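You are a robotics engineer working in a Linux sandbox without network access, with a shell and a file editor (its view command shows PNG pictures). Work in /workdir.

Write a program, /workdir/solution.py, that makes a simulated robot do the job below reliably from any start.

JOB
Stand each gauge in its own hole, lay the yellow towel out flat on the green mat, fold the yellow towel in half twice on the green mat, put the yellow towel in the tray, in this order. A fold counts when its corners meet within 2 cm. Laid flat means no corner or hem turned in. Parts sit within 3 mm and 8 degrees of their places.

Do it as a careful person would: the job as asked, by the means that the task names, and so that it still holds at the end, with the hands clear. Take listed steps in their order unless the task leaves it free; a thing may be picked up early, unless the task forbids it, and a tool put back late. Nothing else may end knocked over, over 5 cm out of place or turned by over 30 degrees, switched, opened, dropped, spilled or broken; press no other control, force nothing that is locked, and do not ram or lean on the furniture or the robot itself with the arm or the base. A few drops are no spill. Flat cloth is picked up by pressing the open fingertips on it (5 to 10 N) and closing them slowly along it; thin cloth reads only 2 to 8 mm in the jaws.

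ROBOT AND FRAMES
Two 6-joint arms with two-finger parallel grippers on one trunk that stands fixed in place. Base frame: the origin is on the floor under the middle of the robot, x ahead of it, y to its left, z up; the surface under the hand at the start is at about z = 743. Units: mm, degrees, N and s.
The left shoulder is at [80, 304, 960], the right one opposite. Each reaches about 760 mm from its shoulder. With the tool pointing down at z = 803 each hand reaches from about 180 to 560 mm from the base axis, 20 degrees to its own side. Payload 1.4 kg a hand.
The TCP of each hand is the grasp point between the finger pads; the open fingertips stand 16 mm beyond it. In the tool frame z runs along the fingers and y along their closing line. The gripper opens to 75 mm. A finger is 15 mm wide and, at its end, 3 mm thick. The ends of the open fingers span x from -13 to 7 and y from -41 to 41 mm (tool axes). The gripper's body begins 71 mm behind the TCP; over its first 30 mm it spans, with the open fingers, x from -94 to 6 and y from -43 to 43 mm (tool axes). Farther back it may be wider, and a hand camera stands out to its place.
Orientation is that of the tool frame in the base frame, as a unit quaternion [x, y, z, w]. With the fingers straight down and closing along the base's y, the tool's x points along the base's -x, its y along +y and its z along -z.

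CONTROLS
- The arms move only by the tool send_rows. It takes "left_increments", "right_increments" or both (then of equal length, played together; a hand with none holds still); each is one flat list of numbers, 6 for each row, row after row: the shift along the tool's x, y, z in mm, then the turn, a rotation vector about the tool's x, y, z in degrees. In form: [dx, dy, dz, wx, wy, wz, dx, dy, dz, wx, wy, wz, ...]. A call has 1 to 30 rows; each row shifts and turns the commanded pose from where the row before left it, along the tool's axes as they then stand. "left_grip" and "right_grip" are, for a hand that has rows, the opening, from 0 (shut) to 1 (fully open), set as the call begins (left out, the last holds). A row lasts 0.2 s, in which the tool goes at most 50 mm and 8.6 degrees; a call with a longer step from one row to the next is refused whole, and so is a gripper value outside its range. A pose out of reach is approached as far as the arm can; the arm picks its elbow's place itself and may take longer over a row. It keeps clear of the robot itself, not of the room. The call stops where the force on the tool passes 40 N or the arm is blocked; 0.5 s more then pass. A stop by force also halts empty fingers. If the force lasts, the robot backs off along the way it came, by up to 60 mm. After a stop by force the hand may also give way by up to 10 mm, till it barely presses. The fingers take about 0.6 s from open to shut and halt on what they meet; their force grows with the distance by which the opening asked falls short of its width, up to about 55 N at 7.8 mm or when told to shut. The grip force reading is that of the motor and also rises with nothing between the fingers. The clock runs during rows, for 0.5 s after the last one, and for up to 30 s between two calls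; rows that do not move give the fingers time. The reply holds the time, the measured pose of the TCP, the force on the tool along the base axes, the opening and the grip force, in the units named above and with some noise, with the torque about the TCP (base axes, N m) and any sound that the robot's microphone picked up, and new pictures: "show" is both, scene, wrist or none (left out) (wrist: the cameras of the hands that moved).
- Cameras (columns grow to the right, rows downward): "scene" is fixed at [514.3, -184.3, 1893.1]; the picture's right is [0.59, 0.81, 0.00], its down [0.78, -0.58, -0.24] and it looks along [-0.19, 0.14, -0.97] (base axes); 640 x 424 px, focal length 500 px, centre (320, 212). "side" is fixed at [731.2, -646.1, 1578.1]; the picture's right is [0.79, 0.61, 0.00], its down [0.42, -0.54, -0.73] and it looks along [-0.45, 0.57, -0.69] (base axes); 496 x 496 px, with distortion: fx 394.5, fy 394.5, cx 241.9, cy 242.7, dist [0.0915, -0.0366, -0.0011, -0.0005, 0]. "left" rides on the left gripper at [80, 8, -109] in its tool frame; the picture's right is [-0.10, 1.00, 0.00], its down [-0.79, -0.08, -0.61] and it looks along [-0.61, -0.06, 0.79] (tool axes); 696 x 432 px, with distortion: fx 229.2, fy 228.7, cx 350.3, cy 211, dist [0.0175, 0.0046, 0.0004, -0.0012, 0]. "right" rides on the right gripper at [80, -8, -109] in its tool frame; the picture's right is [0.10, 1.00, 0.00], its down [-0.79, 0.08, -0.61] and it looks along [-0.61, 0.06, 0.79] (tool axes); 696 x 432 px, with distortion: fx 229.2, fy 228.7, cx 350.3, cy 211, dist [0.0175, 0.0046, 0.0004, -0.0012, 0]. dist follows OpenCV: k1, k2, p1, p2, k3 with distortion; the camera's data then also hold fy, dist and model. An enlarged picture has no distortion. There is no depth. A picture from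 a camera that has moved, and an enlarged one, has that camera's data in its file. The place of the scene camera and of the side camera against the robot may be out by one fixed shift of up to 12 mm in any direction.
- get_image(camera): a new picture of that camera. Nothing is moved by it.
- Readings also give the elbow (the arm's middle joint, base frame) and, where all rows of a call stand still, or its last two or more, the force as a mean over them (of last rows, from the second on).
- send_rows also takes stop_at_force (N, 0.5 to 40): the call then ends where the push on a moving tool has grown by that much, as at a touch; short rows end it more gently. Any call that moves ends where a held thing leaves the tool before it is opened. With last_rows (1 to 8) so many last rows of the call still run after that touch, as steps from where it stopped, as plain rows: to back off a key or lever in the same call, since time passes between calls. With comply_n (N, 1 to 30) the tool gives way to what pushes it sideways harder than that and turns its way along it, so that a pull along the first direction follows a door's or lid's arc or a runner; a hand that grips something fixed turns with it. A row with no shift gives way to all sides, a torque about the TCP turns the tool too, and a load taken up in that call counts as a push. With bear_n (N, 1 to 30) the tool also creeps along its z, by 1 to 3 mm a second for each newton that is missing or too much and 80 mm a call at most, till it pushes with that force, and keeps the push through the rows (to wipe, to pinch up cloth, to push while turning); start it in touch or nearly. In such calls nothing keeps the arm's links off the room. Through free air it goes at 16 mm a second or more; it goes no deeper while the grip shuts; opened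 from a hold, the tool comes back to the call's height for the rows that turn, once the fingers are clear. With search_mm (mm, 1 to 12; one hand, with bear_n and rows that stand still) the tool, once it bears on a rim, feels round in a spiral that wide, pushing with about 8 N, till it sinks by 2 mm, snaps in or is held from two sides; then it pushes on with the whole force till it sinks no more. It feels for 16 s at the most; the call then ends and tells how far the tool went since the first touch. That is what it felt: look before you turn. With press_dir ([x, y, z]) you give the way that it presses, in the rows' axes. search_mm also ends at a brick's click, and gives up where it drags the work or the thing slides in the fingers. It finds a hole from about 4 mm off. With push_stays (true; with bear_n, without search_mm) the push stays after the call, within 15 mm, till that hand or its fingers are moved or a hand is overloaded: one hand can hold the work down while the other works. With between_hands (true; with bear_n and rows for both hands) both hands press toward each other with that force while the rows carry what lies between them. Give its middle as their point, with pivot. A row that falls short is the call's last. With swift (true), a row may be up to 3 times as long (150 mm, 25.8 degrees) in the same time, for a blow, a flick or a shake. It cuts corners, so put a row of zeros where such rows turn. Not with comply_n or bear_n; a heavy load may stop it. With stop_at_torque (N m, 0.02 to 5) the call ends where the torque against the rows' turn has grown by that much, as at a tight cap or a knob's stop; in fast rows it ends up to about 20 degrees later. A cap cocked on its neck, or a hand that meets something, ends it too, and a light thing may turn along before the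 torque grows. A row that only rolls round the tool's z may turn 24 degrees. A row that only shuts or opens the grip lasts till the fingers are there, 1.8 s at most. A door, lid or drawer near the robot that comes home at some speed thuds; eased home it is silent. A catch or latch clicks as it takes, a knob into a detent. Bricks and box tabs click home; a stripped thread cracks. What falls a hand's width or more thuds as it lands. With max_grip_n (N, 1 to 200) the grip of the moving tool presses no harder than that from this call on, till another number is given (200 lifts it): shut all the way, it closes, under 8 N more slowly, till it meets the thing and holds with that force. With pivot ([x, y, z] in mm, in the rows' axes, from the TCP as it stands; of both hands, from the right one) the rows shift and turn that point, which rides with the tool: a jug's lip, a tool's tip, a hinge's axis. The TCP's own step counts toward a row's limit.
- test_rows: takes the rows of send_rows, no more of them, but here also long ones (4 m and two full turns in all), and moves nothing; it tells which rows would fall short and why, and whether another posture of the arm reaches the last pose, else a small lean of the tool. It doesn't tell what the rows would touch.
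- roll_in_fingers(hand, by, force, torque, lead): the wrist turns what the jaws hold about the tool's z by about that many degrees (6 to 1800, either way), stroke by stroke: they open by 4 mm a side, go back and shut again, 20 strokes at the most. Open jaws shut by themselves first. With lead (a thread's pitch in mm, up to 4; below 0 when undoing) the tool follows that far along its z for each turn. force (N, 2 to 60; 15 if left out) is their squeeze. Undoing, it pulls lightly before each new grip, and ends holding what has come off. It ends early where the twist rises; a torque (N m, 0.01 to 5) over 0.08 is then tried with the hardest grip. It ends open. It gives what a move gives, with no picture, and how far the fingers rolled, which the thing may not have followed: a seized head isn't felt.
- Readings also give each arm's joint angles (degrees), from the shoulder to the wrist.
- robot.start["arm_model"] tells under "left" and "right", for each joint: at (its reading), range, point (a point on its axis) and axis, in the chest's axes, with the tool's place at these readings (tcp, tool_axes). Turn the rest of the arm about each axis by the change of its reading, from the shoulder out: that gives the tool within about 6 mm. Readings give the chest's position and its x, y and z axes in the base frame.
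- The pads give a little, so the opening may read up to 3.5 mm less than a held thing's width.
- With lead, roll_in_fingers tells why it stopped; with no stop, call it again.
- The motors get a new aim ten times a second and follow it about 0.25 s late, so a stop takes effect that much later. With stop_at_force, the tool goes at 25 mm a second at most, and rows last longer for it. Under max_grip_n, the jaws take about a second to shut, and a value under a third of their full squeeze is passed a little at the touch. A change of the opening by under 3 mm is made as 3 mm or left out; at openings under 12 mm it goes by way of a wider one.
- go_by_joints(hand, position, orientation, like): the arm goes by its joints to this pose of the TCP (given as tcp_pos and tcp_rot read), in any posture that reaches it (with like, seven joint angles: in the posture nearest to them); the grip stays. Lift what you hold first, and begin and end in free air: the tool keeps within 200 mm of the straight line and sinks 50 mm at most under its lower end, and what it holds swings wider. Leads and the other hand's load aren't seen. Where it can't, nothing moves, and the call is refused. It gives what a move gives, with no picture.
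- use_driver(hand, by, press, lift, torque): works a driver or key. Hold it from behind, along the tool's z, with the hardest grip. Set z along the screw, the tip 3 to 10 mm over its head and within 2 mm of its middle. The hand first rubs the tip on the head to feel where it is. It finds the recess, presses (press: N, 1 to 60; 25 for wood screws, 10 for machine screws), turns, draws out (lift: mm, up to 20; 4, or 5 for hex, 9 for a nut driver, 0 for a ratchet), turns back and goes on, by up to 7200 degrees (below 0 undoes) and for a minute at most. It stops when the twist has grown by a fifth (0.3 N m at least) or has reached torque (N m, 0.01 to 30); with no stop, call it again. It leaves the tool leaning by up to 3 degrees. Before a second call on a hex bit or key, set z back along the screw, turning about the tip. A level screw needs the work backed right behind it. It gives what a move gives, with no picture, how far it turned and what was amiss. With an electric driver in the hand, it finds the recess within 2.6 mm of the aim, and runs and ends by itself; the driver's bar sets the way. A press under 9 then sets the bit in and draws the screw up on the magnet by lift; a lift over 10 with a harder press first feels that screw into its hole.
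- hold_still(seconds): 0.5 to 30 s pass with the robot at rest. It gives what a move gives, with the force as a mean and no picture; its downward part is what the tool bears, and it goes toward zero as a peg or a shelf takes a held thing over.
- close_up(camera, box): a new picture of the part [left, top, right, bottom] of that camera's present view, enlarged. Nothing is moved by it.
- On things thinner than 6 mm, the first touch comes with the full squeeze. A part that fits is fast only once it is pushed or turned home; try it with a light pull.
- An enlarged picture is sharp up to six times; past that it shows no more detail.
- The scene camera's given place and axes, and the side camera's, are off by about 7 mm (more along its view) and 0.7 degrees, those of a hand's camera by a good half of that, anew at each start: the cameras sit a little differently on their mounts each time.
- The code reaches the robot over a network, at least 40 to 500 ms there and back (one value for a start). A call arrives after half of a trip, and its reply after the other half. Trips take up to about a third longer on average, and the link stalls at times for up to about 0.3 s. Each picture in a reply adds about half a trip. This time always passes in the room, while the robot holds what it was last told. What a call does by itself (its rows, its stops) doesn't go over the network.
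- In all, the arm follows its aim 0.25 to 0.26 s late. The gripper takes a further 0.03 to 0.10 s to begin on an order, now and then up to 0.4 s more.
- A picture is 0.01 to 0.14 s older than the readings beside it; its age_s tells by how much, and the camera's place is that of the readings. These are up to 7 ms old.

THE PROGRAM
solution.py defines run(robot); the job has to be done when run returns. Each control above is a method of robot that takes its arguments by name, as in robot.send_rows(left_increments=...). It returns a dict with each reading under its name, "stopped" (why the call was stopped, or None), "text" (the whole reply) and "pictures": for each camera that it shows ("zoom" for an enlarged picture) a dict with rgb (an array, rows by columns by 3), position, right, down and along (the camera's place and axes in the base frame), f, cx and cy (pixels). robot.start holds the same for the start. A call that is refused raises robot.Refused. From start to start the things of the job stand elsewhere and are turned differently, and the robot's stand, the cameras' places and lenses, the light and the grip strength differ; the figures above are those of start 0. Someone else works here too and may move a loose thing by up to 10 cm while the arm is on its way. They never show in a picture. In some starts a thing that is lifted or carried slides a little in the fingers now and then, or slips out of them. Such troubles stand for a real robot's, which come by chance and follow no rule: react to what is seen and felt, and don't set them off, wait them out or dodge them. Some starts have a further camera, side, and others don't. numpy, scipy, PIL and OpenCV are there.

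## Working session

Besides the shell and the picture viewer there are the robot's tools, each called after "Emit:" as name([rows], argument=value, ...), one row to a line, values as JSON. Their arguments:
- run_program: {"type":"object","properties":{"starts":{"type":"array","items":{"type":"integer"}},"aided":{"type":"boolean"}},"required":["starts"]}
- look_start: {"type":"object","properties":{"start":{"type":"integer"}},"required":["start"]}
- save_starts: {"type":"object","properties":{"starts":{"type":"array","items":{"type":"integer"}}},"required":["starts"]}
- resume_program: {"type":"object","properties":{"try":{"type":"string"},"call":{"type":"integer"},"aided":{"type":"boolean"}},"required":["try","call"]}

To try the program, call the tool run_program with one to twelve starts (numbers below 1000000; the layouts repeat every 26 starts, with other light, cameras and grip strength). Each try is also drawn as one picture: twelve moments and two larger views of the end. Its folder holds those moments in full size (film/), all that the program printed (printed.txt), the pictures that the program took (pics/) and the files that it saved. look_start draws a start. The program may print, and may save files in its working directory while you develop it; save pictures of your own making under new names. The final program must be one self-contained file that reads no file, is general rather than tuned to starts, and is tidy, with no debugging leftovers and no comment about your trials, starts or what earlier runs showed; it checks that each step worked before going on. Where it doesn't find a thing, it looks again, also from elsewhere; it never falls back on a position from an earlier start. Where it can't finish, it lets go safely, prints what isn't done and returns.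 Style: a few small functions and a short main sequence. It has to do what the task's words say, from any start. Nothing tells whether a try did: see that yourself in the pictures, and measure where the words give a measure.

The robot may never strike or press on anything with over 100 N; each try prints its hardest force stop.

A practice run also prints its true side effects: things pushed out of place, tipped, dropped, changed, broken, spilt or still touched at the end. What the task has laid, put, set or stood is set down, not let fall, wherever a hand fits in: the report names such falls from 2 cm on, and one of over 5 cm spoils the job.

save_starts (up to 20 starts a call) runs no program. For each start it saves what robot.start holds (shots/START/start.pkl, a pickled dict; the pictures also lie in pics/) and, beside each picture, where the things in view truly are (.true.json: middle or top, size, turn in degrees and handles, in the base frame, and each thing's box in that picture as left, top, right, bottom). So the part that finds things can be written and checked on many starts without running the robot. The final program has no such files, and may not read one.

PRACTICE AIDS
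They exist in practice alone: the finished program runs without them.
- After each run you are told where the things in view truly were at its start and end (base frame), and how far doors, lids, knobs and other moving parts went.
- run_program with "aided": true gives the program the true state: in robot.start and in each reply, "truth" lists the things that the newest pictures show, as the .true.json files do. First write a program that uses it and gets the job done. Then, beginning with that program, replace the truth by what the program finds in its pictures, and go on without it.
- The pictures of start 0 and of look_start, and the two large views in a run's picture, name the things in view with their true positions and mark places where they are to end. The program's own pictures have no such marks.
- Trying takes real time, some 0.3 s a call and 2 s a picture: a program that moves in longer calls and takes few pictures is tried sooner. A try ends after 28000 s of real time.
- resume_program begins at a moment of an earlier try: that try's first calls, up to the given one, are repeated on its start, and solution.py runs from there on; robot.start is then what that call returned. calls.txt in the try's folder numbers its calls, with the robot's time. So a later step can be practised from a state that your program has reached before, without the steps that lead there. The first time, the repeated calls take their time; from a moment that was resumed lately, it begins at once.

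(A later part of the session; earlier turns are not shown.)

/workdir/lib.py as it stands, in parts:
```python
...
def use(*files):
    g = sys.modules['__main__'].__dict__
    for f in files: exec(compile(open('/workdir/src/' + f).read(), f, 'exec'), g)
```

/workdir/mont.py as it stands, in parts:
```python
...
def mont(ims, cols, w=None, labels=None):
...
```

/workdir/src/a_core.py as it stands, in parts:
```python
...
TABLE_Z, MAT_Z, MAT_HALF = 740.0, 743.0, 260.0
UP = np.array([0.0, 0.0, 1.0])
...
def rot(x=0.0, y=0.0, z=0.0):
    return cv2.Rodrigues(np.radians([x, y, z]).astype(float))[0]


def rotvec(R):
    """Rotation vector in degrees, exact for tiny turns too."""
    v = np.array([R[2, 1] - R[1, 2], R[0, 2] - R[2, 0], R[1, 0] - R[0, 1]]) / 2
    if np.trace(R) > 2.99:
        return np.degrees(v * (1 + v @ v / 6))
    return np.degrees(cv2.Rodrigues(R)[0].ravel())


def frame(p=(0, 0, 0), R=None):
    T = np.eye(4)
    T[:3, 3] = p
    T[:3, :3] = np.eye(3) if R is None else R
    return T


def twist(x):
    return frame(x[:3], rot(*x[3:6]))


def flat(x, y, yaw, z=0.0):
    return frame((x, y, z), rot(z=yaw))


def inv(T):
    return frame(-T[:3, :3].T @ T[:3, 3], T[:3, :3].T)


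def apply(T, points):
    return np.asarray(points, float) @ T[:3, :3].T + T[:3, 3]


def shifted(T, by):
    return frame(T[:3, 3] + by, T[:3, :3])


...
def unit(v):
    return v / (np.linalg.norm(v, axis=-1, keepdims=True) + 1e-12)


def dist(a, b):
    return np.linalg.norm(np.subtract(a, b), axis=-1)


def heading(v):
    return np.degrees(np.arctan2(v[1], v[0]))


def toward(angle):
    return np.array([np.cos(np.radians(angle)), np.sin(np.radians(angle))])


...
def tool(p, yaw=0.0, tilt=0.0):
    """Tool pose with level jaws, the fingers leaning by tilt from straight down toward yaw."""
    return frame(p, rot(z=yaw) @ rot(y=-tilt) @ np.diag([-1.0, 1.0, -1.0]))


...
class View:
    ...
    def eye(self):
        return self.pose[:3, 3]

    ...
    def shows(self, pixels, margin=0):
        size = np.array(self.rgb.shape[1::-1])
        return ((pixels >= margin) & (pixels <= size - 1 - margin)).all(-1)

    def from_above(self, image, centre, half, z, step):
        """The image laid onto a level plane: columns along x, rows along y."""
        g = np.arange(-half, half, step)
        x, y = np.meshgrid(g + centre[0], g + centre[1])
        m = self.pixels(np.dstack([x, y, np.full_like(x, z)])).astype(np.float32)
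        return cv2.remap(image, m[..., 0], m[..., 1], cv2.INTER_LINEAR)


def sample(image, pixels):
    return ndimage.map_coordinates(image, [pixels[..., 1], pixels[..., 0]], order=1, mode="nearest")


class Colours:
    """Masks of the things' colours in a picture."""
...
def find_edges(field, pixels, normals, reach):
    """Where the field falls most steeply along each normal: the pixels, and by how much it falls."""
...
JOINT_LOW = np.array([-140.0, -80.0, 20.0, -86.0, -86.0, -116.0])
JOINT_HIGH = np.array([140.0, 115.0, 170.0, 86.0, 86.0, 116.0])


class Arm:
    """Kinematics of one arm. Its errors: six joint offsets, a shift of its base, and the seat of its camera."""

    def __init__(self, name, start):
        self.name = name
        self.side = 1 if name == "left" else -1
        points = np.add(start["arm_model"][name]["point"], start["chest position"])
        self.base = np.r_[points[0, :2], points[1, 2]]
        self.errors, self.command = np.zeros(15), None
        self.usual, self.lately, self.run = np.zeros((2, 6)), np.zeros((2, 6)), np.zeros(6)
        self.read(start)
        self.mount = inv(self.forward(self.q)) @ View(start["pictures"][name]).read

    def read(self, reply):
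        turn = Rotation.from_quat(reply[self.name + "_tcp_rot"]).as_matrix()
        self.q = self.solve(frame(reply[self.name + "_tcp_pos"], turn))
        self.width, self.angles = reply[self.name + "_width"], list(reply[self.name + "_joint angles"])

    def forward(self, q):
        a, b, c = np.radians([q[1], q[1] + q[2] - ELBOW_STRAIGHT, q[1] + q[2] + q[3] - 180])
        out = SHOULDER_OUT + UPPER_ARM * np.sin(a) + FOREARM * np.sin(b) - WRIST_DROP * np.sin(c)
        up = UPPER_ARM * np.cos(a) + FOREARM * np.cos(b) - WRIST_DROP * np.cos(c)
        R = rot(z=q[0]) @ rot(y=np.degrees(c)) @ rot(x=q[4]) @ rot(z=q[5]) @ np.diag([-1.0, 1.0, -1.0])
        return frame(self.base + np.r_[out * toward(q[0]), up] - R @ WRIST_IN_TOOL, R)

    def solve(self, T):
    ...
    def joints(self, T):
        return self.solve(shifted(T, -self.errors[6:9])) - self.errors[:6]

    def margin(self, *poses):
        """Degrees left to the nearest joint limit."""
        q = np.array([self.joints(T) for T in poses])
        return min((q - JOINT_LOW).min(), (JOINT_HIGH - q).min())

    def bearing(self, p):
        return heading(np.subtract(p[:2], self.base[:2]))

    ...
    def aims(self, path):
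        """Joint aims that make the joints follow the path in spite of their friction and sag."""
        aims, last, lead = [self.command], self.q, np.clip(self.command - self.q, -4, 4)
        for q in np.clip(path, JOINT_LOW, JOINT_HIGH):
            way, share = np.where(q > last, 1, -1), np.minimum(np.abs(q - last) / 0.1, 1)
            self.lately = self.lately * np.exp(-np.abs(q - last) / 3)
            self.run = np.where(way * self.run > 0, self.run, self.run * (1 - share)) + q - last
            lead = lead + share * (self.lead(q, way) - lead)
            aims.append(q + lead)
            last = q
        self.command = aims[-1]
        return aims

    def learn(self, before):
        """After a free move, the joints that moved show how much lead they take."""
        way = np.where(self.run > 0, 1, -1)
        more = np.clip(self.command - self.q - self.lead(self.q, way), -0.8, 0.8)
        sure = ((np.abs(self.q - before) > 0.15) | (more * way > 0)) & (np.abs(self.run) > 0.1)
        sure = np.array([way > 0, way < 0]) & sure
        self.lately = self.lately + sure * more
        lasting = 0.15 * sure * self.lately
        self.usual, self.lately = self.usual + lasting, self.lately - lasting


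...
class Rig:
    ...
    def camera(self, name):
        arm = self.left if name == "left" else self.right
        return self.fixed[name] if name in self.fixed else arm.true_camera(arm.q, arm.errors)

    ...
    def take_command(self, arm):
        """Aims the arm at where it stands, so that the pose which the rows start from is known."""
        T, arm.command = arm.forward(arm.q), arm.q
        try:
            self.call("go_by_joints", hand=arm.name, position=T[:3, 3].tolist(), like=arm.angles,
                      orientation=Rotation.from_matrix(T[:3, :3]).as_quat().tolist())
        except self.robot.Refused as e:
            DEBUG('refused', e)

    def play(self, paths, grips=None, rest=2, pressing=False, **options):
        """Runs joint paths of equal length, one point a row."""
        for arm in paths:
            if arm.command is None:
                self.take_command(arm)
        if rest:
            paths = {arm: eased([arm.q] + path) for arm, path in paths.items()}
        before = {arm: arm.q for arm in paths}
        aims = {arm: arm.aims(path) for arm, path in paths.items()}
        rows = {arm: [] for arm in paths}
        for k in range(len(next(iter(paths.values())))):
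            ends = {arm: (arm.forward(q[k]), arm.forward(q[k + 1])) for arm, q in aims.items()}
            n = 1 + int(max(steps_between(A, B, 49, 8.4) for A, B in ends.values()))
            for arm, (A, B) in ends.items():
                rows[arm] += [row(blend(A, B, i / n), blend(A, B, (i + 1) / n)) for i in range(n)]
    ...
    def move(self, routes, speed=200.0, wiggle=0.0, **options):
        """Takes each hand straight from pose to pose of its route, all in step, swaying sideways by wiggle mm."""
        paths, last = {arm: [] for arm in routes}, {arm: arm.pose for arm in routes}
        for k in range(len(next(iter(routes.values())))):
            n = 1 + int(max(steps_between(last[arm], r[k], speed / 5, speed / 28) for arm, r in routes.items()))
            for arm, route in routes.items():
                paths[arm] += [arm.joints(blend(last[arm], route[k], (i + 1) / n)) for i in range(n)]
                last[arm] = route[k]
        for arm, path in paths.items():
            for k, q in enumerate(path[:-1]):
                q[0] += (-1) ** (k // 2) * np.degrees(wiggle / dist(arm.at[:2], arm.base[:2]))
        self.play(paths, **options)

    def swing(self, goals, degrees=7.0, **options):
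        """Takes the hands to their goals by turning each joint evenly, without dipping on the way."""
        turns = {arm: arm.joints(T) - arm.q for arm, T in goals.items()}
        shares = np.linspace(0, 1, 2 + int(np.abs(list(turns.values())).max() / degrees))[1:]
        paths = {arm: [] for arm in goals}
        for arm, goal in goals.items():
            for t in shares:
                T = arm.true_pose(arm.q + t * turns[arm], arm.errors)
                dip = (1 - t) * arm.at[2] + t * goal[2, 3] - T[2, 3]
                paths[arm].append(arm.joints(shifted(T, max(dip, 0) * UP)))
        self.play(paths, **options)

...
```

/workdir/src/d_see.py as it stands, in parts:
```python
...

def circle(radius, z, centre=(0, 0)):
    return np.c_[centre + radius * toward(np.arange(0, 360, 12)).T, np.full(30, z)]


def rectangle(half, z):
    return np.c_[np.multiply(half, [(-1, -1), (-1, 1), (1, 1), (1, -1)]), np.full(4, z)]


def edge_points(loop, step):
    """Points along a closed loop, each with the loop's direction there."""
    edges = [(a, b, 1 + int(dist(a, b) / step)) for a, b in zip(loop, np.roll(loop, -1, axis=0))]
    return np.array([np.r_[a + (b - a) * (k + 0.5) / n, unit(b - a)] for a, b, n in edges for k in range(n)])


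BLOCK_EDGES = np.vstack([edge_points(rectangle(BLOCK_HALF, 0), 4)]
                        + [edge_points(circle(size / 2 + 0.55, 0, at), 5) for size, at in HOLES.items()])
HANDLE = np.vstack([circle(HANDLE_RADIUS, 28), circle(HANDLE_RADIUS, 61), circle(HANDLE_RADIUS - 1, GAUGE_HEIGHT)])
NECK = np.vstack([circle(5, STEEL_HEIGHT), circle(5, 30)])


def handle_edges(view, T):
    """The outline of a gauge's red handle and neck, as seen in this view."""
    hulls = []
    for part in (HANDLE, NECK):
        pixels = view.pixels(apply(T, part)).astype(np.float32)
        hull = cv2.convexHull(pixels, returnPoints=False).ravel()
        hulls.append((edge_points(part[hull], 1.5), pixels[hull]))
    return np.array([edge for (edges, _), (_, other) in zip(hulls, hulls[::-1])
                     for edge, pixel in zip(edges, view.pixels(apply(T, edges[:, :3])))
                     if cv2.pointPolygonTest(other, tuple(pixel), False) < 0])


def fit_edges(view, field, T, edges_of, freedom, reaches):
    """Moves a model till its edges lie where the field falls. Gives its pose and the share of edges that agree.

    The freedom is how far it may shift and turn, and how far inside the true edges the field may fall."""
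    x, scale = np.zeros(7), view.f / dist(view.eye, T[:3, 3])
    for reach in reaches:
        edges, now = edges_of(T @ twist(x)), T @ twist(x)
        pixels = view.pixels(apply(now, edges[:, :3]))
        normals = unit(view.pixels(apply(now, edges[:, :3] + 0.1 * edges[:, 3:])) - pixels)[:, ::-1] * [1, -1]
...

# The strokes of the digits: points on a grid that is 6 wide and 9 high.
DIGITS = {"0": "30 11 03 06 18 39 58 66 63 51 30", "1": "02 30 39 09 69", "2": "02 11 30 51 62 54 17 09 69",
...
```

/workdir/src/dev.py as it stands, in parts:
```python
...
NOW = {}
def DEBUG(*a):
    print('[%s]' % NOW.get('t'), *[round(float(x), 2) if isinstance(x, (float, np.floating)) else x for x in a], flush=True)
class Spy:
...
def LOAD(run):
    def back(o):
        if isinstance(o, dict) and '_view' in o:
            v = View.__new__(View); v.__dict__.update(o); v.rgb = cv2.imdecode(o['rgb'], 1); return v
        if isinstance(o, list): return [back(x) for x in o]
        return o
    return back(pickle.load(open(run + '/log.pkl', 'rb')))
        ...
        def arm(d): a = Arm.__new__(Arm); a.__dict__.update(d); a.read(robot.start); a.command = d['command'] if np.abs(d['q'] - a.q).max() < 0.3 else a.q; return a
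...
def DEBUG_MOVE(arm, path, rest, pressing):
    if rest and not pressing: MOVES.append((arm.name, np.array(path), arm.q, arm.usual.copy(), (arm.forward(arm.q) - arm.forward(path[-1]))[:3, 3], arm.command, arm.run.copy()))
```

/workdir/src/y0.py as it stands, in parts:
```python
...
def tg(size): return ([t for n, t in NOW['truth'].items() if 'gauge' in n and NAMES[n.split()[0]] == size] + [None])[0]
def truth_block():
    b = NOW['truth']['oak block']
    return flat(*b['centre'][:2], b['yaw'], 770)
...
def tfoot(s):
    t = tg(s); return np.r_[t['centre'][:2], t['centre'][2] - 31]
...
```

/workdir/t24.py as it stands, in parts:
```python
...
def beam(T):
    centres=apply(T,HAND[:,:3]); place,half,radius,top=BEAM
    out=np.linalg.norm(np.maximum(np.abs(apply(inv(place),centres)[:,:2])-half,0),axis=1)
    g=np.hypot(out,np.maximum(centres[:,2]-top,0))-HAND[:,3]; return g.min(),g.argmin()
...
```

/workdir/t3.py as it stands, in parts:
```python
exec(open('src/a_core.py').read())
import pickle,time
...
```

```bash
cd /workdir; python3 - <<'EOF'
s=open('src/a_core.py').read()
s=s.replace('''JOINT_HIGH = np.array([140.0, 115.0, 170.0, 86.0, 86.0, 116.0])
''','''JOINT_HIGH = np.array([140.0, 115.0, 170.0, 86.0, 86.0, 116.0])
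SOFTNESS = np.array([0.72, 0.72, 0.72, 5.7, 5.7, 5.7])  # degrees for each N m
BEAM = (flat(50, 0, 0), (112, 432), 0, 885)
# Balls (x, y, z, radius) in the tool frame that cover the fingers, the gripper's body, the wrist and the camera.
HAND = np.array([(x, side * y, z, r) for side in (1, -1) for x, y, z, r in (
    (-3, 14, 8, 9), (-5, 16, -10, 11), (-10, 20, -35, 16), (-15, 30, -75, 22), (-65, 25, -90, 30))]
    + [(-44, 0, -130, 40), (-44, 0, -166, 45), (30, 4, -109, 10), (55, 6, -109, 8), (80, 8, -109, 17)], float)


def clearance(T, things, balls=HAND):
    """The least gap between the hand and the things, each an upright rounded box: (place, half size, radius, top)."""
    centres, gaps = apply(T, balls[:, :3]), []
    for place, half, radius, top in things:
        out = np.linalg.norm(np.maximum(np.abs(apply(inv(place), centres)[:, :2]) - half, 0), axis=1) - radius
        gaps.append(np.hypot(np.maximum(out, 0), np.maximum(centres[:, 2] - top, 0)))
    return (np.array(gaps) - balls[:, 3]).min()
''')
s=s.replace('''        self.errors, self.command = np.zeros(15), None
''','''        self.errors, self.command, self.load, self.sag = np.zeros(15), None, 0.0, np.zeros(6)
''')
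s=s.replace('''np.clip(self.command - self.q, -4, 4)
''','''np.clip(self.command - self.sag - self.q, -4, 4)
''')
s=s.replace('''            aims.append(q + lead)
''','''            levers = np.degrees([self.forward(q + turn)[2, 3] - self.forward(q)[2, 3] for turn in np.eye(6)]) / 1000
            self.sag = SOFTNESS * levers * self.load
            aims.append(q + lead + self.sag)
''')
s=s.replace("in spite of their friction and sag.","in spite of their friction and the load.")
s=s.replace("more = np.clip(self.command - self.q - self.lead","more = np.clip(self.command - self.sag - self.q - self.lead")
s=s.replace('''        T, arm.command = arm.forward(arm.q), arm.q
''','''        T, arm.command = arm.forward(arm.q + arm.sag), arm.q + arm.sag
''')
s=s.replace('''        for arm in paths:
            if rest and not pressing:
                arm.learn(before[arm])
            DEBUG_MOVE(arm, paths[arm], rest, pressing)
''','''        for arm, path in paths.items():
            DEBUG_MOVE(arm, paths[arm], rest, pressing)
            if rest and not pressing:
                if np.abs(arm.q - np.clip(path[-1], JOINT_LOW, JOINT_HIGH)).max() < 2.5:
                    arm.learn(before[arm])
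                else:
                    DEBUG('astray', arm.name, path[-1], arm.q - path[-1])
                    arm.command = None
''')
s=s.replace('''        for arm, goal in goals.items():
            for t in shares:
''','''        for arm, goal in goals.items():
            gap = min(30, clearance(arm.pose, [BEAM]), clearance(goal, [BEAM]))
            for t in shares:
''')
s=s.replace('''                paths[arm].append(arm.joints(shifted(T, max(dip, 0) * UP)))
''','''                lifts = [shifted(T, (max(dip, 0) + lift) * UP) for lift in range(0, 100, 10)]
                paths[arm].append(arm.joints(next((T for T in lifts if clearance(T, [BEAM]) > gap - 1), lifts[-1])))
''')
s=s.replace("without dipping on the way.","without dipping or nearing the robot's beam.")
s=s.replace('''    def bearing(self, p):''','''    def upright(self, p, yaw, least=0):
        """The pose at p with the least tilt that the arm takes with ease."""
        poses = [tool(p, yaw, tilt) for tilt in range(least, 95, 5)]
        return max(poses, key=lambda T: min(self.margin(T), 4))

    def bearing(self, p):''')
open('src/a_core.py','w').write(s)

s=open('src/b_calib.py').read()
open('src/b_calib.py','w').write(s)

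open('src/c_plan.py','w').write('''

# ---------------------------------------------------------------- the block and the gauges

HOLES = {40: (-48, 25), 36: (2, 25), 32: (50, 25), 28: (-58, -24), 24: (-17, -24), 20: (22, -24), 16: (59, -24)}
BLOCK_HALF, BLOCK_TOP, HOLE_DEPTH = np.array([80.0, 53.0]), 770.0, 18.0
GAUGE_HEIGHT, STEEL_HEIGHT, HANDLE_RADIUS, GRIP_HEIGHT = 62.0, 23.0, 7.5, 52.0
''')
s=open('src/d_see.py').read()
a=s.index("# The strokes of the digits")
s='''

def circle(radius, z, centre=(0, 0)):
    return np.c_[centre + radius * toward(np.arange(0, 360, 12)).T, np.full(30, z)]


def column(p, radius, low, high):
    return np.vstack([circle(radius, z, p[:2]) for z in (low, high)])


def rectangle(half, z):
    return np.c_[np.multiply(half, [(-1, -1), (-1, 1), (1, 1), (1, -1)]), np.full(4, z)]


def edge_points(loop, step):
    """Points along a closed loop, each with the loop's direction there."""
    edges = [(a, b, 1 + int(dist(a, b) / step)) for a, b in zip(loop, np.roll(loop, -1, axis=0))]
    return np.array([np.r_[a + (b - a) * (k + 0.5) / n, unit(b - a)] for a, b, n in edges for k in range(n)])


BLOCK = np.vstack([rectangle(BLOCK_HALF, 0), rectangle(BLOCK_HALF, TABLE_Z - BLOCK_TOP)])
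RIMS = np.vstack([edge_points(circle(size / 2 + 0.55, 0, at), 3) for size, at in HOLES.items()])
HANDLE = np.vstack([circle(HANDLE_RADIUS, 28), circle(HANDLE_RADIUS, 61), circle(HANDLE_RADIUS - 1, GAUGE_HEIGHT)])
NECK = column((0, 0), 5, STEEL_HEIGHT, 30)


def silhouette(view, T, points):
    """The corners of a convex body's outline in this view, in order."""
    return points[cv2.convexHull(view.pixels(apply(T, points)).astype(np.float32), returnPoints=False).ravel()]


def covered(view, bodies):
    """The mask of where these convex bodies appear."""
    mask = np.zeros(view.rgb.shape[:2], np.uint8)
    for points in bodies:
        if (apply(inv(view.pose), points)[:, 2] > 5).all():
            cv2.fillConvexPoly(mask, np.int32(view.pixels(silhouette(view, frame(), points))), 1)
    return mask > 0


def handle_body(G):
    return apply(G, column((0, 0), HANDLE_RADIUS + 2.5, STEEL_HEIGHT - 3, GAUGE_HEIGHT + 3))


def steel_body(G, size):
    return apply(G, column((0, 0), size / 2 + 2.5, 0 if G[2, 3] > BLOCK_TOP - 9 else 15, STEEL_HEIGHT + 2))


def block_edges(view, T):
    return np.vstack([edge_points(silhouette(view, T, BLOCK), 4), RIMS])


def handle_edges(view, T):
    """The outline of a gauge's red handle and neck, as seen in this view."""
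    loops = [silhouette(view, T, part) for part in (HANDLE, NECK)]
    edges = []
    for loop, other in zip(loops, loops[::-1]):
        own, other = edge_points(loop, 1.5), view.pixels(apply(T, other)).astype(np.float32)
        edges += [edge for edge, pixel in zip(own, view.pixels(apply(T, own[:, :3])))
                  if cv2.pointPolygonTest(other, tuple(pixel), False) < 0]
    return np.array(edges)


def fit_edges(fields, T, edges_of, freedom, reaches, pivot=(0, 0, 0)):
    """Moves a model till its edges lie where the views' fields fall. Gives its pose and the share that agrees.

    The freedom is how far it may shift, how far it may turn about the pivot, and how far the edges may be blurred."""
    def pose(x):
        return T @ frame(pivot) @ twist(x) @ frame(np.negative(pivot))

    def errors(x):
        each = []
        for view, points, found, normals, scale in matches:
            off = ((view.pixels(apply(pose(x), points)) - found) * normals).sum(1)
            each.append((off - x[6] * scale) / max(0.15 * reach * scale, 0.3))
        off = np.concatenate(each)
        return np.r_[np.sign(off) * np.sqrt(np.log1p(off ** 2) / 2), x / freedom]

    x = np.zeros(7)
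    for reach in reaches:
        matches = []
        for view, field in fields.items():
            edges, scale = edges_of(view, pose(x)), view.f / dist(view.eye, apply(T, pivot))
            pixels = view.pixels(apply(pose(x), edges[:, :3]))
            normals = unit(view.pixels(apply(pose(x), edges[:, :3] + 0.1 * edges[:, 3:])) - pixels)[:, ::-1] * [1, -1]
            found, fall = find_edges(field, pixels, normals, max(reach * scale, 1.5))
            shown = view.shows(pixels, 3) & np.isfinite(fall)
            good = shown & (fall > 0.07)
            matches.append((view, edges[good, :3], found[good], normals[good], scale))
        x = least_squares(errors, x, max_nfev=12, x_scale=freedom).x
    return pose(x), np.sum(np.abs(errors(x)[:-7][::-1][:good.sum()]) < 0.9) / max(shown.sum(), 0.25 * len(edges))


def oak_field(view, around, hiding=()):
    """About 1 on the block's top, less in its holes and beside it, and unknown behind what hides it."""
    r, g, b = cv2.GaussianBlur(view.rgb.astype(np.float32), (0, 0), 0.8).transpose(2, 0, 1)
    field = np.clip(np.minimum(r - b, 3 * (g - b)), 0, None) * (g - b < 0.25 * (r + g + b))
    near = view.from_above(field * Colours(view.rgb).oak, around, 130, BLOCK_TOP, 3)
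    return np.where(covered(view, hiding), np.nan, field / (np.percentile(near[near > 5], 75) if (near > 5).any() else 255))


def fit_block(view, T, hiding=()):
    return fit_edges({view: oak_field(view, T[:2, 3], hiding)}, T, block_edges, (1, 1, 1, 0.2, 0.2, 0.5, 0.05), (4, 2, 1))


def search_block(view, around, reach, yaws, hiding=()):
    """Tries the pattern of the block's top at every place within reach, then fits the best."""
    field = oak_field(view, around, hiding)
    top = view.from_above(np.nan_to_num(np.clip(field, 0.45, 1.1) - 0.7).astype(np.float32), around, reach + 110, BLOCK_TOP, 2)
    grid = np.dstack(np.meshgrid(*[np.arange(-110, 110, 2)] * 2))
    pattern = (np.abs(grid) < BLOCK_HALF).all(-1).astype(np.float32)
    for size, at in HOLES.items():
        pattern[dist(grid, at) < size / 2] = -0.5
    pattern -= cv2.GaussianBlur(pattern, (0, 0), 3.5)
    options = []
    for yaw in yaws:
        turned = cv2.warpAffine(pattern, cv2.getRotationMatrix2D((55, 55), -float(yaw), 1), (110, 110))
        _, score, _, at = cv2.minMaxLoc(cv2.matchTemplate(top, turned, cv2.TM_CCORR))
        options.append((score, *(around[:2] + np.multiply(at, 2) - reach), yaw))
    best = flat(*max(options)[1:], BLOCK_TOP)
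    return fit_edges({view: field}, best, block_edges, (5, 5, 3, 0.3, 0.3, 3, 0.05), (8, 5, 3, 1.5, 1))


def red_field(view, hiding=()):
    r, g, b = cv2.GaussianBlur(view.rgb.astype(np.float32), (0, 0), 0.6).transpose(2, 0, 1)
    return np.where(covered(view, hiding), np.nan, np.clip((r - 1.35 * g) / (r + g + b + 30) / 0.2, 0, 1))


def fit_gauge(fields, guesses, freedom):
    """Fits the red handle, from the guess that suits the last of the views best."""
    def redness(T, points):
        return np.nan_to_num(sample(field, view.pixels(apply(T, points))), nan=0.4).mean()

    view, field = list(fields.items())[-1]
    inside = np.vstack([circle(5, z)[::5] for z in (31, 40, 50, 59)])
    around = np.vstack([circle(5, 67)[::5], circle(14, 34)[::3], circle(14, 56)[::3], circle(3, 17)[::5]])
    T = max(guesses, key=lambda T: 2 * redness(T, inside) - redness(T, around))
    return fit_edges(fields, T, handle_edges, np.r_[freedom, 0.01, 0.4], (4, 2, 1, 0.7), GRIP_HEIGHT * UP)


'''+s[a:]
open('src/d_see.py','w').write(s)
EOF
cat > t25.py <<'EOF'
from lib import *
use('a_core.py','c_plan.py','d_see.py','dev.py','y0.py')
# two-view fit of the gauge at the pick: error along and across the last view's ray
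res=[]
for s in (1,2,5,7,9,12):
    for tag,t,th,T in LOAD('runs/021_start%d'%s):
        NOW['truth']=T
        if tag=='over': over=th[1]; G0=th[2]
        if tag=='around':
            size,v,G1=th
            others=[handle_body(frame(tfoot(k))) for k in HOLES if k!=size and tg(k)]
            g=[shifted(G0,(x,y,z)) for x in (-3,0,3) for y in (-3,0,3) for z in (-3,0,3)]
            G,sh=fit_gauge({over:red_field(over,others),v:red_field(v,others)},[G0],(2.5,2.5,2.5,0.3,0.3))
            G2,sh2=fit_gauge({v:red_field(v,others)},g,(2.5,2.5,2.5,0.3,0.3))
            ray=unit(G[:3,3]+52*UP-v.eye); tr=tfoot(size)
            res.append([(X[:3,3]-tr)@ray for X in (G0,G1,G2,G)]+[sh,sh2,np.linalg.norm(np.cross((G2-G)[:3,3],ray))])
            print(s,size,np.round(res[-1],2).tolist())
EOF
python3 t25.py | awk 'NR%2==0' | head -40
```

```text
1 40 [1.1, 2.13, 2.35, 2.14, 0.11, 0.93, 2.09]
1 28 [3.6, 3.64, 3.79, 7.02, 0.03, 0.94, 1.82]
1 36 [-2.02, 0.28, 0.71, -1.41, 0.2, 0.94, 0.9]
1 24 [0.27, 0.41, 0.32, 1.16, 0.03, 1.0, 2.92]
1 20 [-2.48, 1.67, 1.92, -2.63, 0.15, 0.96, 0.9]
2 40 [0.5, 7.32, 2.46, -0.65, 0.65, 0.87, 0.21]
2 40 [0.57, 7.55, 5.62, 0.1, 0.85, 0.82, 0.62]
5 20 [-0.67, -0.01, 0.2, -2.23, 0.62, 0.94, 0.63]
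5 32 [0.1, 7.28, -0.06, 1.11, 0.24, 0.74, 0.99]
5 24 [-1.09, 2.92, 2.84, -1.43, 0.16, 0.96, 0.88]
5 24 [-1.05, 1.23, 1.27, -1.27, 0.63, 0.95, 0.18]
5 36 [-1.42, 0.29, 0.52, -0.21, 0.05, 0.97, 1.75]
5 28 [-0.43, 1.68, 1.41, 0.92, 0.07, 0.98, 1.78]
7 32 [0.39, 0.95, -1.24, 0.37, 0.09, 0.53, 2.63]
7 20 [0.87, -2.86, 4.22, 0.48, 0.18, 0.81, 1.23]
7 20 [0.87, 6.32, -2.39, 3.14, 0.06, 0.65, 2.44]
7 36 [0.82, 7.39, 1.59, 2.5, 0.03, 0.91, 3.17]
7 24 [0.78, 1.97, 1.83, -0.57, 0.2, 0.95, 0.72]
7 24 [0.82, 1.4, 1.42, 2.54, 0.03, 0.95, 3.18]
7 40 [-0.54, -0.71, -0.81, 0.92, 0.07, 0.98, 1.18]
7 28 [-1.23, -0.87, -0.87, 3.17, 0.86, 1.0, 0.14]
9 28 [0.36, 2.77, 2.77, 0.63, 0.27, 0.95, 0.45]
9 40 [1.8, 3.52, 3.49, 2.23, 0.94, 0.94, 0.05]
9 24 [0.05, 3.48, 3.76, 0.83, 0.28, 0.96, 0.44]
9 24 [0.02, 2.19, 1.66, 1.27, 0.14, 0.96, 1.6]
9 36 [-1.84, 3.68, 2.51, 0.36, 0.08, 0.83, 1.97]
9 36 [-1.85, 2.95, 1.71, -2.0, 0.51, 0.82, 0.51]
9 20 [-2.0, -1.29, -3.66, -1.23, 0.18, 0.63, 1.28]
9 20 [-2.01, -2.88, 6.46, -1.03, 0.21, 0.79, 1.01]
9 16 [-2.71, 1.18, 1.45, -1.04, 0.03, 0.92, 2.87]
9 32 [-1.5, 1.73, 1.68, 0.9, 0.51, 0.96, 0.08]
12 16 [-9.82, -1.81, -7.46, -10.1, 0.0, 0.76, 3.38]
12 32 [0.1, 0.35, 0.38, 2.83, 0.12, 0.95, 2.09]
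12 20 [0.43, 2.76, 2.77, 1.68, 0.07, 0.96, 3.53]
12 24 [0.05, -4.02, 6.8, 2.05, 0.13, 0.85, 2.13]
12 24 [-0.01, -6.01, 5.66, 1.96, 0.15, 0.84, 0.83]
12 36 [-2.02, -0.47, -0.47, 1.75, 0.04, 0.9, 2.49]
12 28 [-4.02, 1.58, 1.56, -2.05, 0.07, 0.98, 2.14]
12 40 [-3.14, -1.3, -1.0, -2.18, 0.04, 0.99, 2.53]
```

```bash
cd /workdir; python3 - <<'EOF'
s=open('src/d_see.py').read()
a=s.index("def fit_edges"); b=s.index("def oak_field")
s=s[:a]+'''def fit_edges(view, field, T, edges_of, freedom, reaches, pivot=np.zeros(3)):
    """Moves a model till its edges lie where the field falls. Gives its pose and the share of edges that agree.

    The freedom is how far it may shift, how far it may turn about the pivot, and how far the edges may be blurred."""
    def pose(x):
        return T @ frame(pivot) @ twist(x) @ frame(-pivot)

    def errors(x):
        off = ((view.pixels(apply(pose(x), edges[good, :3])) - found[good]) * normals[good]).sum(1)
        off = (off - x[6] * scale) / max(0.15 * reach * scale, 0.3)
        return np.r_[np.sign(off) * np.sqrt(np.log1p(off ** 2) / 2), x / freedom]

    x, scale = np.zeros(7), view.f / dist(view.eye, apply(T, pivot))
    for reach in reaches:
        edges = edges_of(view, pose(x))
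        pixels = view.pixels(apply(pose(x), edges[:, :3]))
        normals = unit(view.pixels(apply(pose(x), edges[:, :3] + 0.1 * edges[:, 3:])) - pixels)[:, ::-1] * [1, -1]
        found, fall = find_edges(field, pixels, normals, max(reach * scale, 1.5))
        shown = view.shows(pixels, 3) & np.isfinite(fall)
        good = shown & (fall > 0.07)
        x = least_squares(errors, x, max_nfev=12, x_scale=freedom).x
    return pose(x), np.sum(np.abs(errors(x)[:-7]) < 0.9) / max(shown.sum(), 0.25 * len(edges))


'''+s[b:]
s=s.replace("fit_edges({view: oak_field(view, T[:2, 3], hiding)}, T,","fit_edges(view, oak_field(view, T[:2, 3], hiding), T,").replace("fit_edges({view: field}, best","fit_edges(view, field, best")
s=s.replace('''def fit_gauge(fields, guesses, freedom):
    """Fits the red handle, from the guess that suits the last of the views best."""''','''def fit_gauge(view, guesses, freedom, hiding=()):
    """Fits the red handle, from the guess that suits the picture best."""''').replace("    view, field = list(fields.items())[-1]\n","    field = red_field(view, hiding)\n").replace("fit_edges(fields, T, handle","fit_edges(view, field, T, handle")
open('src/d_see.py','w').write(s)
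EOF
cat > t25.py <<'EOF'
from lib import *
use('a_core.py','c_plan.py','d_see.py','dev.py','y0.py')
FINGERS = np.array([(x, side * y, z) for side in (1, -1) for x, y, z in ((-13, 12, 18), (8, 12, 18), (-60, 45, -71), (9, 45, -71))], float)
from mont import mont
ims=[]
for s in (1,5,9,12,11):
    mount=Arm('left',pickle.load(open('shots/%d/start.pkl'%s,'rb'))).mount; last=None; line={}
    for tag,t,th,T in LOAD('runs/021_start%d'%s):
        NOW['truth']=T
        if tag=='both':
            size,v,B0,G=th
            hiding=[apply(v.pose@inv(mount),FINGERS),handle_body(G),steel_body(G,size)]
            for k in HOLES:
                if k!=size and tg(k): hiding+=[handle_body(frame(tfoot(k))),steel_body(frame(tfoot(k)),k)]
            if last!=size: B,sh=search_block(v,B0[:2,3],16,[heading(B0[:,0])],hiding)
            else: B,sh=fit_block(v,B,hiding)
            last=size
            hole=lambda B:apply(B,np.r_[HOLES[size],0])
            line.setdefault(size,[]).append('%s %.2f'%(np.round(hole(B)-hole(truth_block())).astype(int),sh))
            im=v.rgb[:,:,::-1].copy(); im[covered(v,hiding)]//=2
            for p in v.pixels(apply(B,block_edges(v,B)[:,:3])): cv2.circle(im,tuple(np.int32(p)),2,(0,255,0),-1)
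    ims.append(im)
    for k,l in line.items(): print(s,k,' '.join(l[:6]))
cv2.imwrite('v/a.png',mont(ims[:4],2,560))
EOF
python3 t25.py
```

```text
1 40 [ 2 -3  1] 0.96 [ 1 -3  1] 0.90 [ 2 -2  1] 0.90 [ 2 -1  2] 0.92 [ 2 -1  3] 0.92 [3 0 3] 0.92
1 28 [ 3 -4  0] 0.96 [ 3 -4  0] 0.90 [ 2 -1  0] 0.89 [ 3 -1  2] 0.88 [ 3 -1  2] 0.89
1 36 [3 0 1] 1.00 [1 0 1] 1.00 [ 2 -1  1] 1.00
1 24 [ 3 -4  0] 0.85 [ 3 -4 -1] 0.92 [ 3 -4 -1] 0.93
1 20 [ 3 -3 -2] 0.82 [ 2 -3 -1] 0.81 [ 2 -1 -1] 0.82
5 16 [ 1 -1  0] 0.82 [ 1 -1  0] 0.92 [ 0 -1  0] 0.95
5 20 [1 2 1] 0.95 [0 2 0] 0.94 [0 2 0] 0.91
5 32 [0 3 0] 0.81 [0 3 0] 0.79 [1 3 0] 0.79 [1 0 2] 0.78 [ 1 -1  2] 0.80
5 24 [ 1 -1  0] 0.92 [0 2 0] 0.87 [0 2 0] 0.88
5 36 [ 1  2 -1] 0.61 [ 1 -1 -1] 0.72 [ 1 -1 -1] 0.71 [ 2 -1  0] 0.72
5 28 [1 0 0] 0.84 [1 2 0] 0.79 [ 1  2 -1] 0.75
9 28 [-1  6  0] 0.99 [-1  5  1] 0.94 [-1  1  1] 0.96 [-1  1  2] 0.94 [-1  2  2] 0.93 [-1  5  2] 0.92
9 40 [0 5 0] 0.89 [0 2 0] 0.80 [0 1 0] 0.82 [0 1 1] 0.80 [0 1 1] 0.81 [0 1 2] 0.80
9 24 [-2  5  0] 0.85 [-2  5  0] 0.91 [-2  4  0] 0.94
9 36 [-1  1  0] 0.95 [-1  1  0] 0.95 [-1  4  0] 0.89 [-1  3  1] 0.89 [-1  1  1] 0.93 [-1  1  1] 0.96
9 20 [-1  2  0] 0.98 [-2  1  1] 0.98 [-2  3  1] 0.95 [-2  4  2] 0.92 [-2  4  1] 0.91 [-2  2  1] 1.00
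9 16 [-2  0  0] 0.94 [-2  1  1] 0.81 [-2  1  1] 0.81 [-2  1  1] 0.80
9 32 [-1  1  0] 0.82 [0 1 1] 0.58 [0 3 0] 0.56
12 16 [-1  2  0] 1.00 [-1  1 -1] 0.98 [ 0  1 -1] 1.00 [1 3 2] 1.00
12 32 [-2  2  0] 0.95 [-2  1  0] 0.82 [-2  1 -1] 0.86 [-2  1 -1] 0.84 [-1  1  1] 0.88
12 20 [-1  1  0] 0.79 [-2  3  0] 0.96 [-1  4  0] 0.94
12 24 [-1  0  0] 1.00 [-1  3  0] 0.97 [-1  3 -1] 0.98 [-1  3  0] 0.92 [-1  3  0] 0.96
12 36 [-1  1 -1] 0.82 [ 0  0 -1] 0.77 [ 0  0 -1] 0.79 [1 0 1] 0.81 [1 2 2] 0.76 [1 3 2] 0.77
12 28 [0 1 0] 0.93 [-1 -1  0] 0.81 [-1  0 -1] 0.79 [0 2 1] 0.83
12 40 [ 1  1 -3] 0.78 [ 2 -1 -2] 0.66
11 32 [2 0 1] 0.91 [2 2 1] 0.94 [2 3 1] 0.89
11 40 [1 4 1] 0.92 [1 1 1] 0.95 [1 1 1] 0.95
11 36 [2 0 1] 0.94 [ 2 -1  1] 0.99 [1 2 1] 0.99 [2 2 2] 0.98
11 16 [ 2 -2  1] 0.88 [2 0 1] 0.80 [2 1 1] 0.79 [2 1 1] 0.77 [2 1 1] 0.81 [ 2 -1  1] 0.79
11 28 [2 0 1] 0.77 [2 1 1] 0.48 [1 2 1] 0.72 [ 2 -1  0] 0.49 [ 2 -1  1] 0.74
11 20 [ 0 -1  1] 0.84 [0 0 1] 0.74 [0 0 1] 0.74 [0 0 1] 0.68 [0 0 1] 0.78 [ 0 -1  1] 0.74
```

View /workdir/v/a.png

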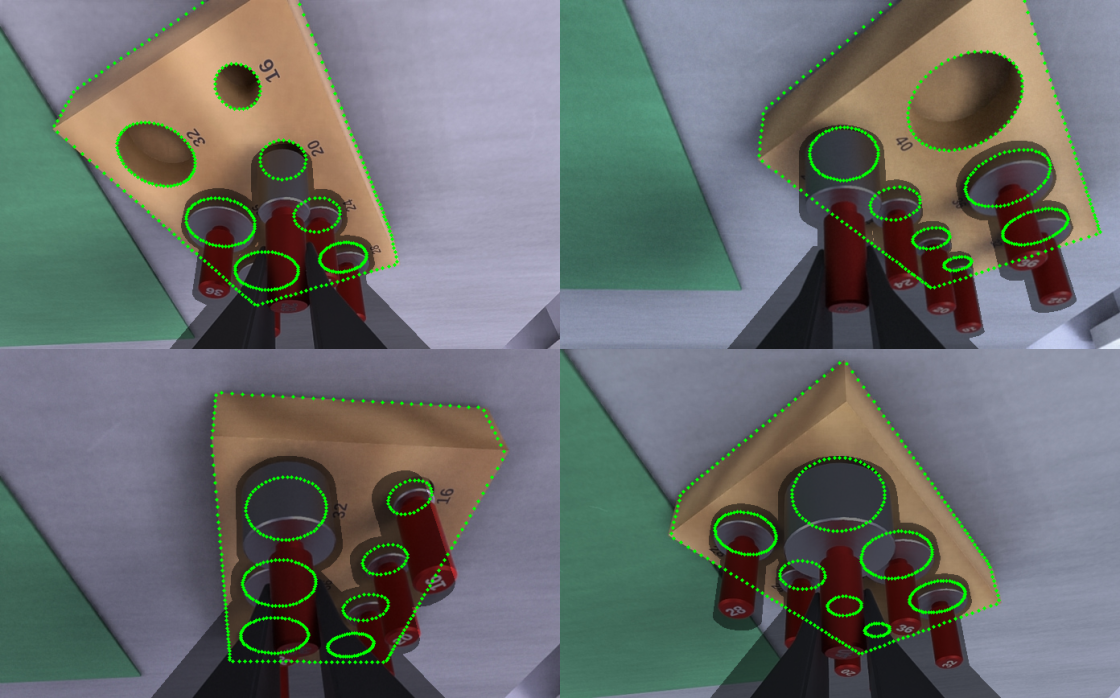

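```bash
cd /workdir; cat > t26.py <<'EOF'
from lib import *
use('a_core.py','c_plan.py','d_see.py','dev.py','y0.py')
FINGERS = np.array([(x, side * y, z) for side in (1, -1) for x, y, z in ((-13, 12, 18), (8, 12, 18), (-60, 45, -71), (9, 45, -71))], float)
np.set_printoptions(precision=2)
rows=[]
for s in (1,5,9,12,2,7):
    arm=Arm('left',pickle.load(open('shots/%d/start.pkl'%s,'rb'))); mount=arm.mount; last=None
    for tag,t,th,T in LOAD('runs/021_start%d'%s):
        NOW['truth']=T
        if tag=='both':
            size,v,B0,G=th
            hiding=[apply(v.pose@inv(mount),FINGERS),handle_body(G),steel_body(G,size)]
            for k in HOLES:
                if k!=size and tg(k): hiding+=[handle_body(frame(tfoot(k))),steel_body(frame(tfoot(k)),k)]
            B,sh=fit_edges(v,oak_field(v,B0[:2,3],hiding),B0,block_edges,(5,5,5,2,2,2,0.05),(8,4,2,1,1))
            q=arm.solve(v.read@inv(mount))
            # camera error in the arm's plane frame
            E=truth_block()@inv(B); C=v.pose; A=rot(z=-q[0])
            e=np.r_[A@((E@C)[:3,3]-C[:3,3]),A@rotvec(E[:3,:3])]
            if sh>0.7: rows.append((s,size,q,e,dist(C[:2,3],arm.base[:2])))
pickle.dump(rows,open('bl.pkl','wb'))
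for a,b in list(zip(rows,rows[1:]))[:60]:
    if a[:2]==b[:2]: print(b[0],b[1],'dq',b[2]-a[2],'de',b[3]-a[3],'e',b[3][1].round(1))
EOF
python3 t26.py
```

```text
1 40 dq [-0.33  7.33 -9.27  8.02  0.49 -0.05] de [ 0.55  0.2  -0.24 -0.1  -0.1   0.11] e 2.2
1 40 dq [ 0.12  1.02 -0.38 -1.22  0.26 -0.06] de [-0.05 -1.14  0.07 -0.02  0.11 -0.08] e 1.1
1 40 dq [ 0.22 -0.18  0.7  -0.66 -0.53 -0.04] de [-0.   -1.32 -0.96  0.24  0.16 -0.06] e -0.3
1 40 dq [ 0.03 -0.   -0.19 -0.4  -0.19 -0.4 ] de [-0.31 -0.09 -0.29 -0.    0.07 -0.06] e -0.3
1 40 dq [ 0.2   0.02 -0.61 -0.14  0.13  0.08] de [-0.27 -0.03 -0.22 -0.07 -0.01 -0.16] e -0.4
1 28 dq [-0.58  8.28 -9.75 10.04  0.05  0.53] de [ 0.63  0.62  0.01 -0.09  0.12 -0.2 ] e 3.3
1 28 dq [ 0.32  1.52  0.21 -1.67 -0.02 -0.13] de [ 0.23 -2.64  0.3  -0.03  0.09 -0.21] e 0.6
1 28 dq [ 0.1  -0.17  0.27 -0.27 -0.14 -0.36] de [-0.73 -0.36 -1.57  0.12  0.09  0.06] e 0.3
1 28 dq [ 0.02 -0.03 -0.36  0.32 -0.01 -0.02] de [-0.01  0.06 -0.4   0.01  0.03 -0.01] e 0.3
1 36 dq [ 0.05  6.95 -6.12  6.12 -0.05 -0.06] de [ 0.71  0.35 -0.45 -0.17 -0.15  0.08] e -0.0
1 36 dq [ 0.22  1.54 -0.13 -1.52 -0.25 -0.06] de [-0.32 -0.07  0.44  0.23  0.16  0.13] e -0.1
1 24 dq [ -0.54  10.16 -12.09  11.18   0.08  -0.04] de [-0.28 -0.75  0.51  0.21 -0.13  0.04] e 1.6
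1 24 dq [-0.08  1.61 -0.52 -1.37  0.49  0.01] de [-0.24 -0.03 -0.07 -0.04  0.07 -0.05] e 1.6
1 20 dq [ -0.27  10.23 -11.36  11.23   0.28   0.57] de [ 0.98  1.03 -0.59 -0.21  0.08  0.03] e 1.6
1 20 dq [ 0.64  1.24 -0.92 -0.04 -0.77 -0.24] de [ 0.26 -2.16  0.04  0.21  0.02 -0.16] e -0.5
5 16 dq [ -0.3   10.07 -19.06  20.57   0.52   0.68] de [ 0.79 -0.87 -0.56 -0.01 -0.06  0.21] e 1.7
5 16 dq [-0.13  0.44  0.98 -2.13  0.37 -0.2 ] de [ 0.17 -0.07  0.16 -0.11 -0.01  0.11] e 1.6
5 20 dq [ 2.08  5.49 -9.57 13.55 -5.52  4.08] de [ 0.63 -0.2   0.5   0.04  0.18  0.16] e -0.7
5 20 dq [ 0.15  1.43  0.72 -2.19 -0.57  0.34] de [ 0.39  0.33  0.22 -0.02 -0.03 -0.  ] e -0.3
5 32 dq [ 0.02  6.14 -7.79  8.1   0.17 -0.18] de [ 0.38 -0.26  0.27 -0.12  0.04 -0.09] e -1.3
5 32 dq [ 0.35  1.92 -1.24 -0.88 -0.17  0.07] de [-0.36  0.33  0.19  0.17  0.14 -0.02] e -0.9
5 32 dq [-0.2  -0.26  0.84 -1.01 -0.44  0.2 ] de [ 0.17  1.51 -1.17  0.06  0.04  0.26] e 0.6
5 32 dq [-0.14  0.02 -0.13  0.09 -0.01  0.29] de [-0.34  1.25 -0.13 -0.02  0.06  0.06] e 1.8
5 24 dq [ 0.78  7.37 -9.63 11.05 -2.55  1.72] de [ 0.78 -2.21  0.42 -0.03 -0.01 -0.2 ] e -0.5
5 24 dq [ 0.38  1.4   0.11 -1.87 -0.02 -0.92] de [ 0.49 -0.02  0.08 -0.1  -0.03  0.13] e -0.5
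5 36 dq [-0.19 -0.17  0.42 -0.57  0.04 -0.09] de [-0.37 -0.42 -1.34 -0.05  0.08  0.15] e 1.7
5 28 dq [ 0.37  7.94 -9.13  8.94 -1.9   1.04] de [ 0.43 -1.89  0.23  0.14  0.04 -0.15] e -0.6
5 28 dq [ 0.42  1.23  0.52 -1.89 -0.58 -0.52] de [ 1.9  -3.07  3.55  0.59  1.38  0.17] e -3.7
9 28 dq [  0.59   8.23 -14.36  14.32  -0.63  -0.56] de [ 0.21 -0.29 -0.56  0.13 -0.09  0.31] e -2.3
9 28 dq [-0.29  0.56  0.46 -1.3   0.1   0.41] de [ 0.71  2.66  0.2  -0.01  0.11  0.19] e 0.3
9 28 dq [-0.07 -0.2   1.04 -1.6   0.1   0.25] de [-0.53  0.45 -1.09 -0.07  0.12 -0.07] e 0.8
9 28 dq [-0.35 -0.09  0.2  -0.32  0.27 -0.09] de [ 0.15 -0.28  0.25 -0.08  0.06  0.04] e 0.5
9 28 dq [ 0.29  0.08 -0.21  0.11  0.05 -0.02] de [-0.29 -2.68  0.14 -0.03  0.05 -0.26] e -2.2
9 40 dq [-0.27  5.3  -6.56  6.97  0.44  0.11] de [-0.03  2.45 -0.52 -0.11 -0.1   0.32] e 0.6
9 40 dq [-0.08  2.08 -1.77 -0.36 -0.22  0.39] de [-0.17  0.82 -0.08  0.15  0.06  0.2 ] e 1.4
9 40 dq [-0.07 -0.29  0.94 -1.54  0.06  0.17] de [ 0.41  0.16 -0.79 -0.13  0.01 -0.05] e 1.6
9 40 dq [-0.02 -0.   -0.02  0.01 -0.01  0.1 ] de [-0.11 -0.23  0.06  0.1   0.11  0.03] e 1.3
9 40 dq [-0.04 -0.03  0.   -0.01  0.03 -0.07] de [ 0.05 -0.26  0.03 -0.09  0.07  0.07] e 1.1
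9 24 dq [  0.57   9.1  -13.56  13.71   0.43  -0.47] de [ 0.19 -0.73 -0.05 -0.02  0.12  0.2 ] e -2.3
9 24 dq [ 0.05  1.46  0.26 -2.19 -0.22 -0.15] de [ 0.56 -0.03  0.29  0.15  0.02  0.11] e -2.3
9 36 dq [-0.81  7.19 -9.05  8.9   0.5   0.37] de [ 0.08 -0.12 -0.78 -0.01 -0.15  0.02] e 1.0
9 36 dq [ 0.34  1.32  0.18 -1.72 -0.41  0.04] de [ 0.52 -2.32  0.29  0.15  0.11 -0.18] e -1.3
9 36 dq [ 0.49 -0.14  0.26 -0.25 -0.2  -0.15] de [-0.27  0.04 -0.86 -0.04  0.1   0.08] e -1.2
9 36 dq [-0.31 -0.04  0.1  -0.77  0.11 -0.11] de [-0.03  2.36  0.16 -0.12 -0.03  0.21] e 1.1
9 36 dq [-0.02 -0.03  0.24 -0.51  0.08  0.12] de [-0.04  0.14 -0.09  0.01  0.01 -0.13] e 1.3
```

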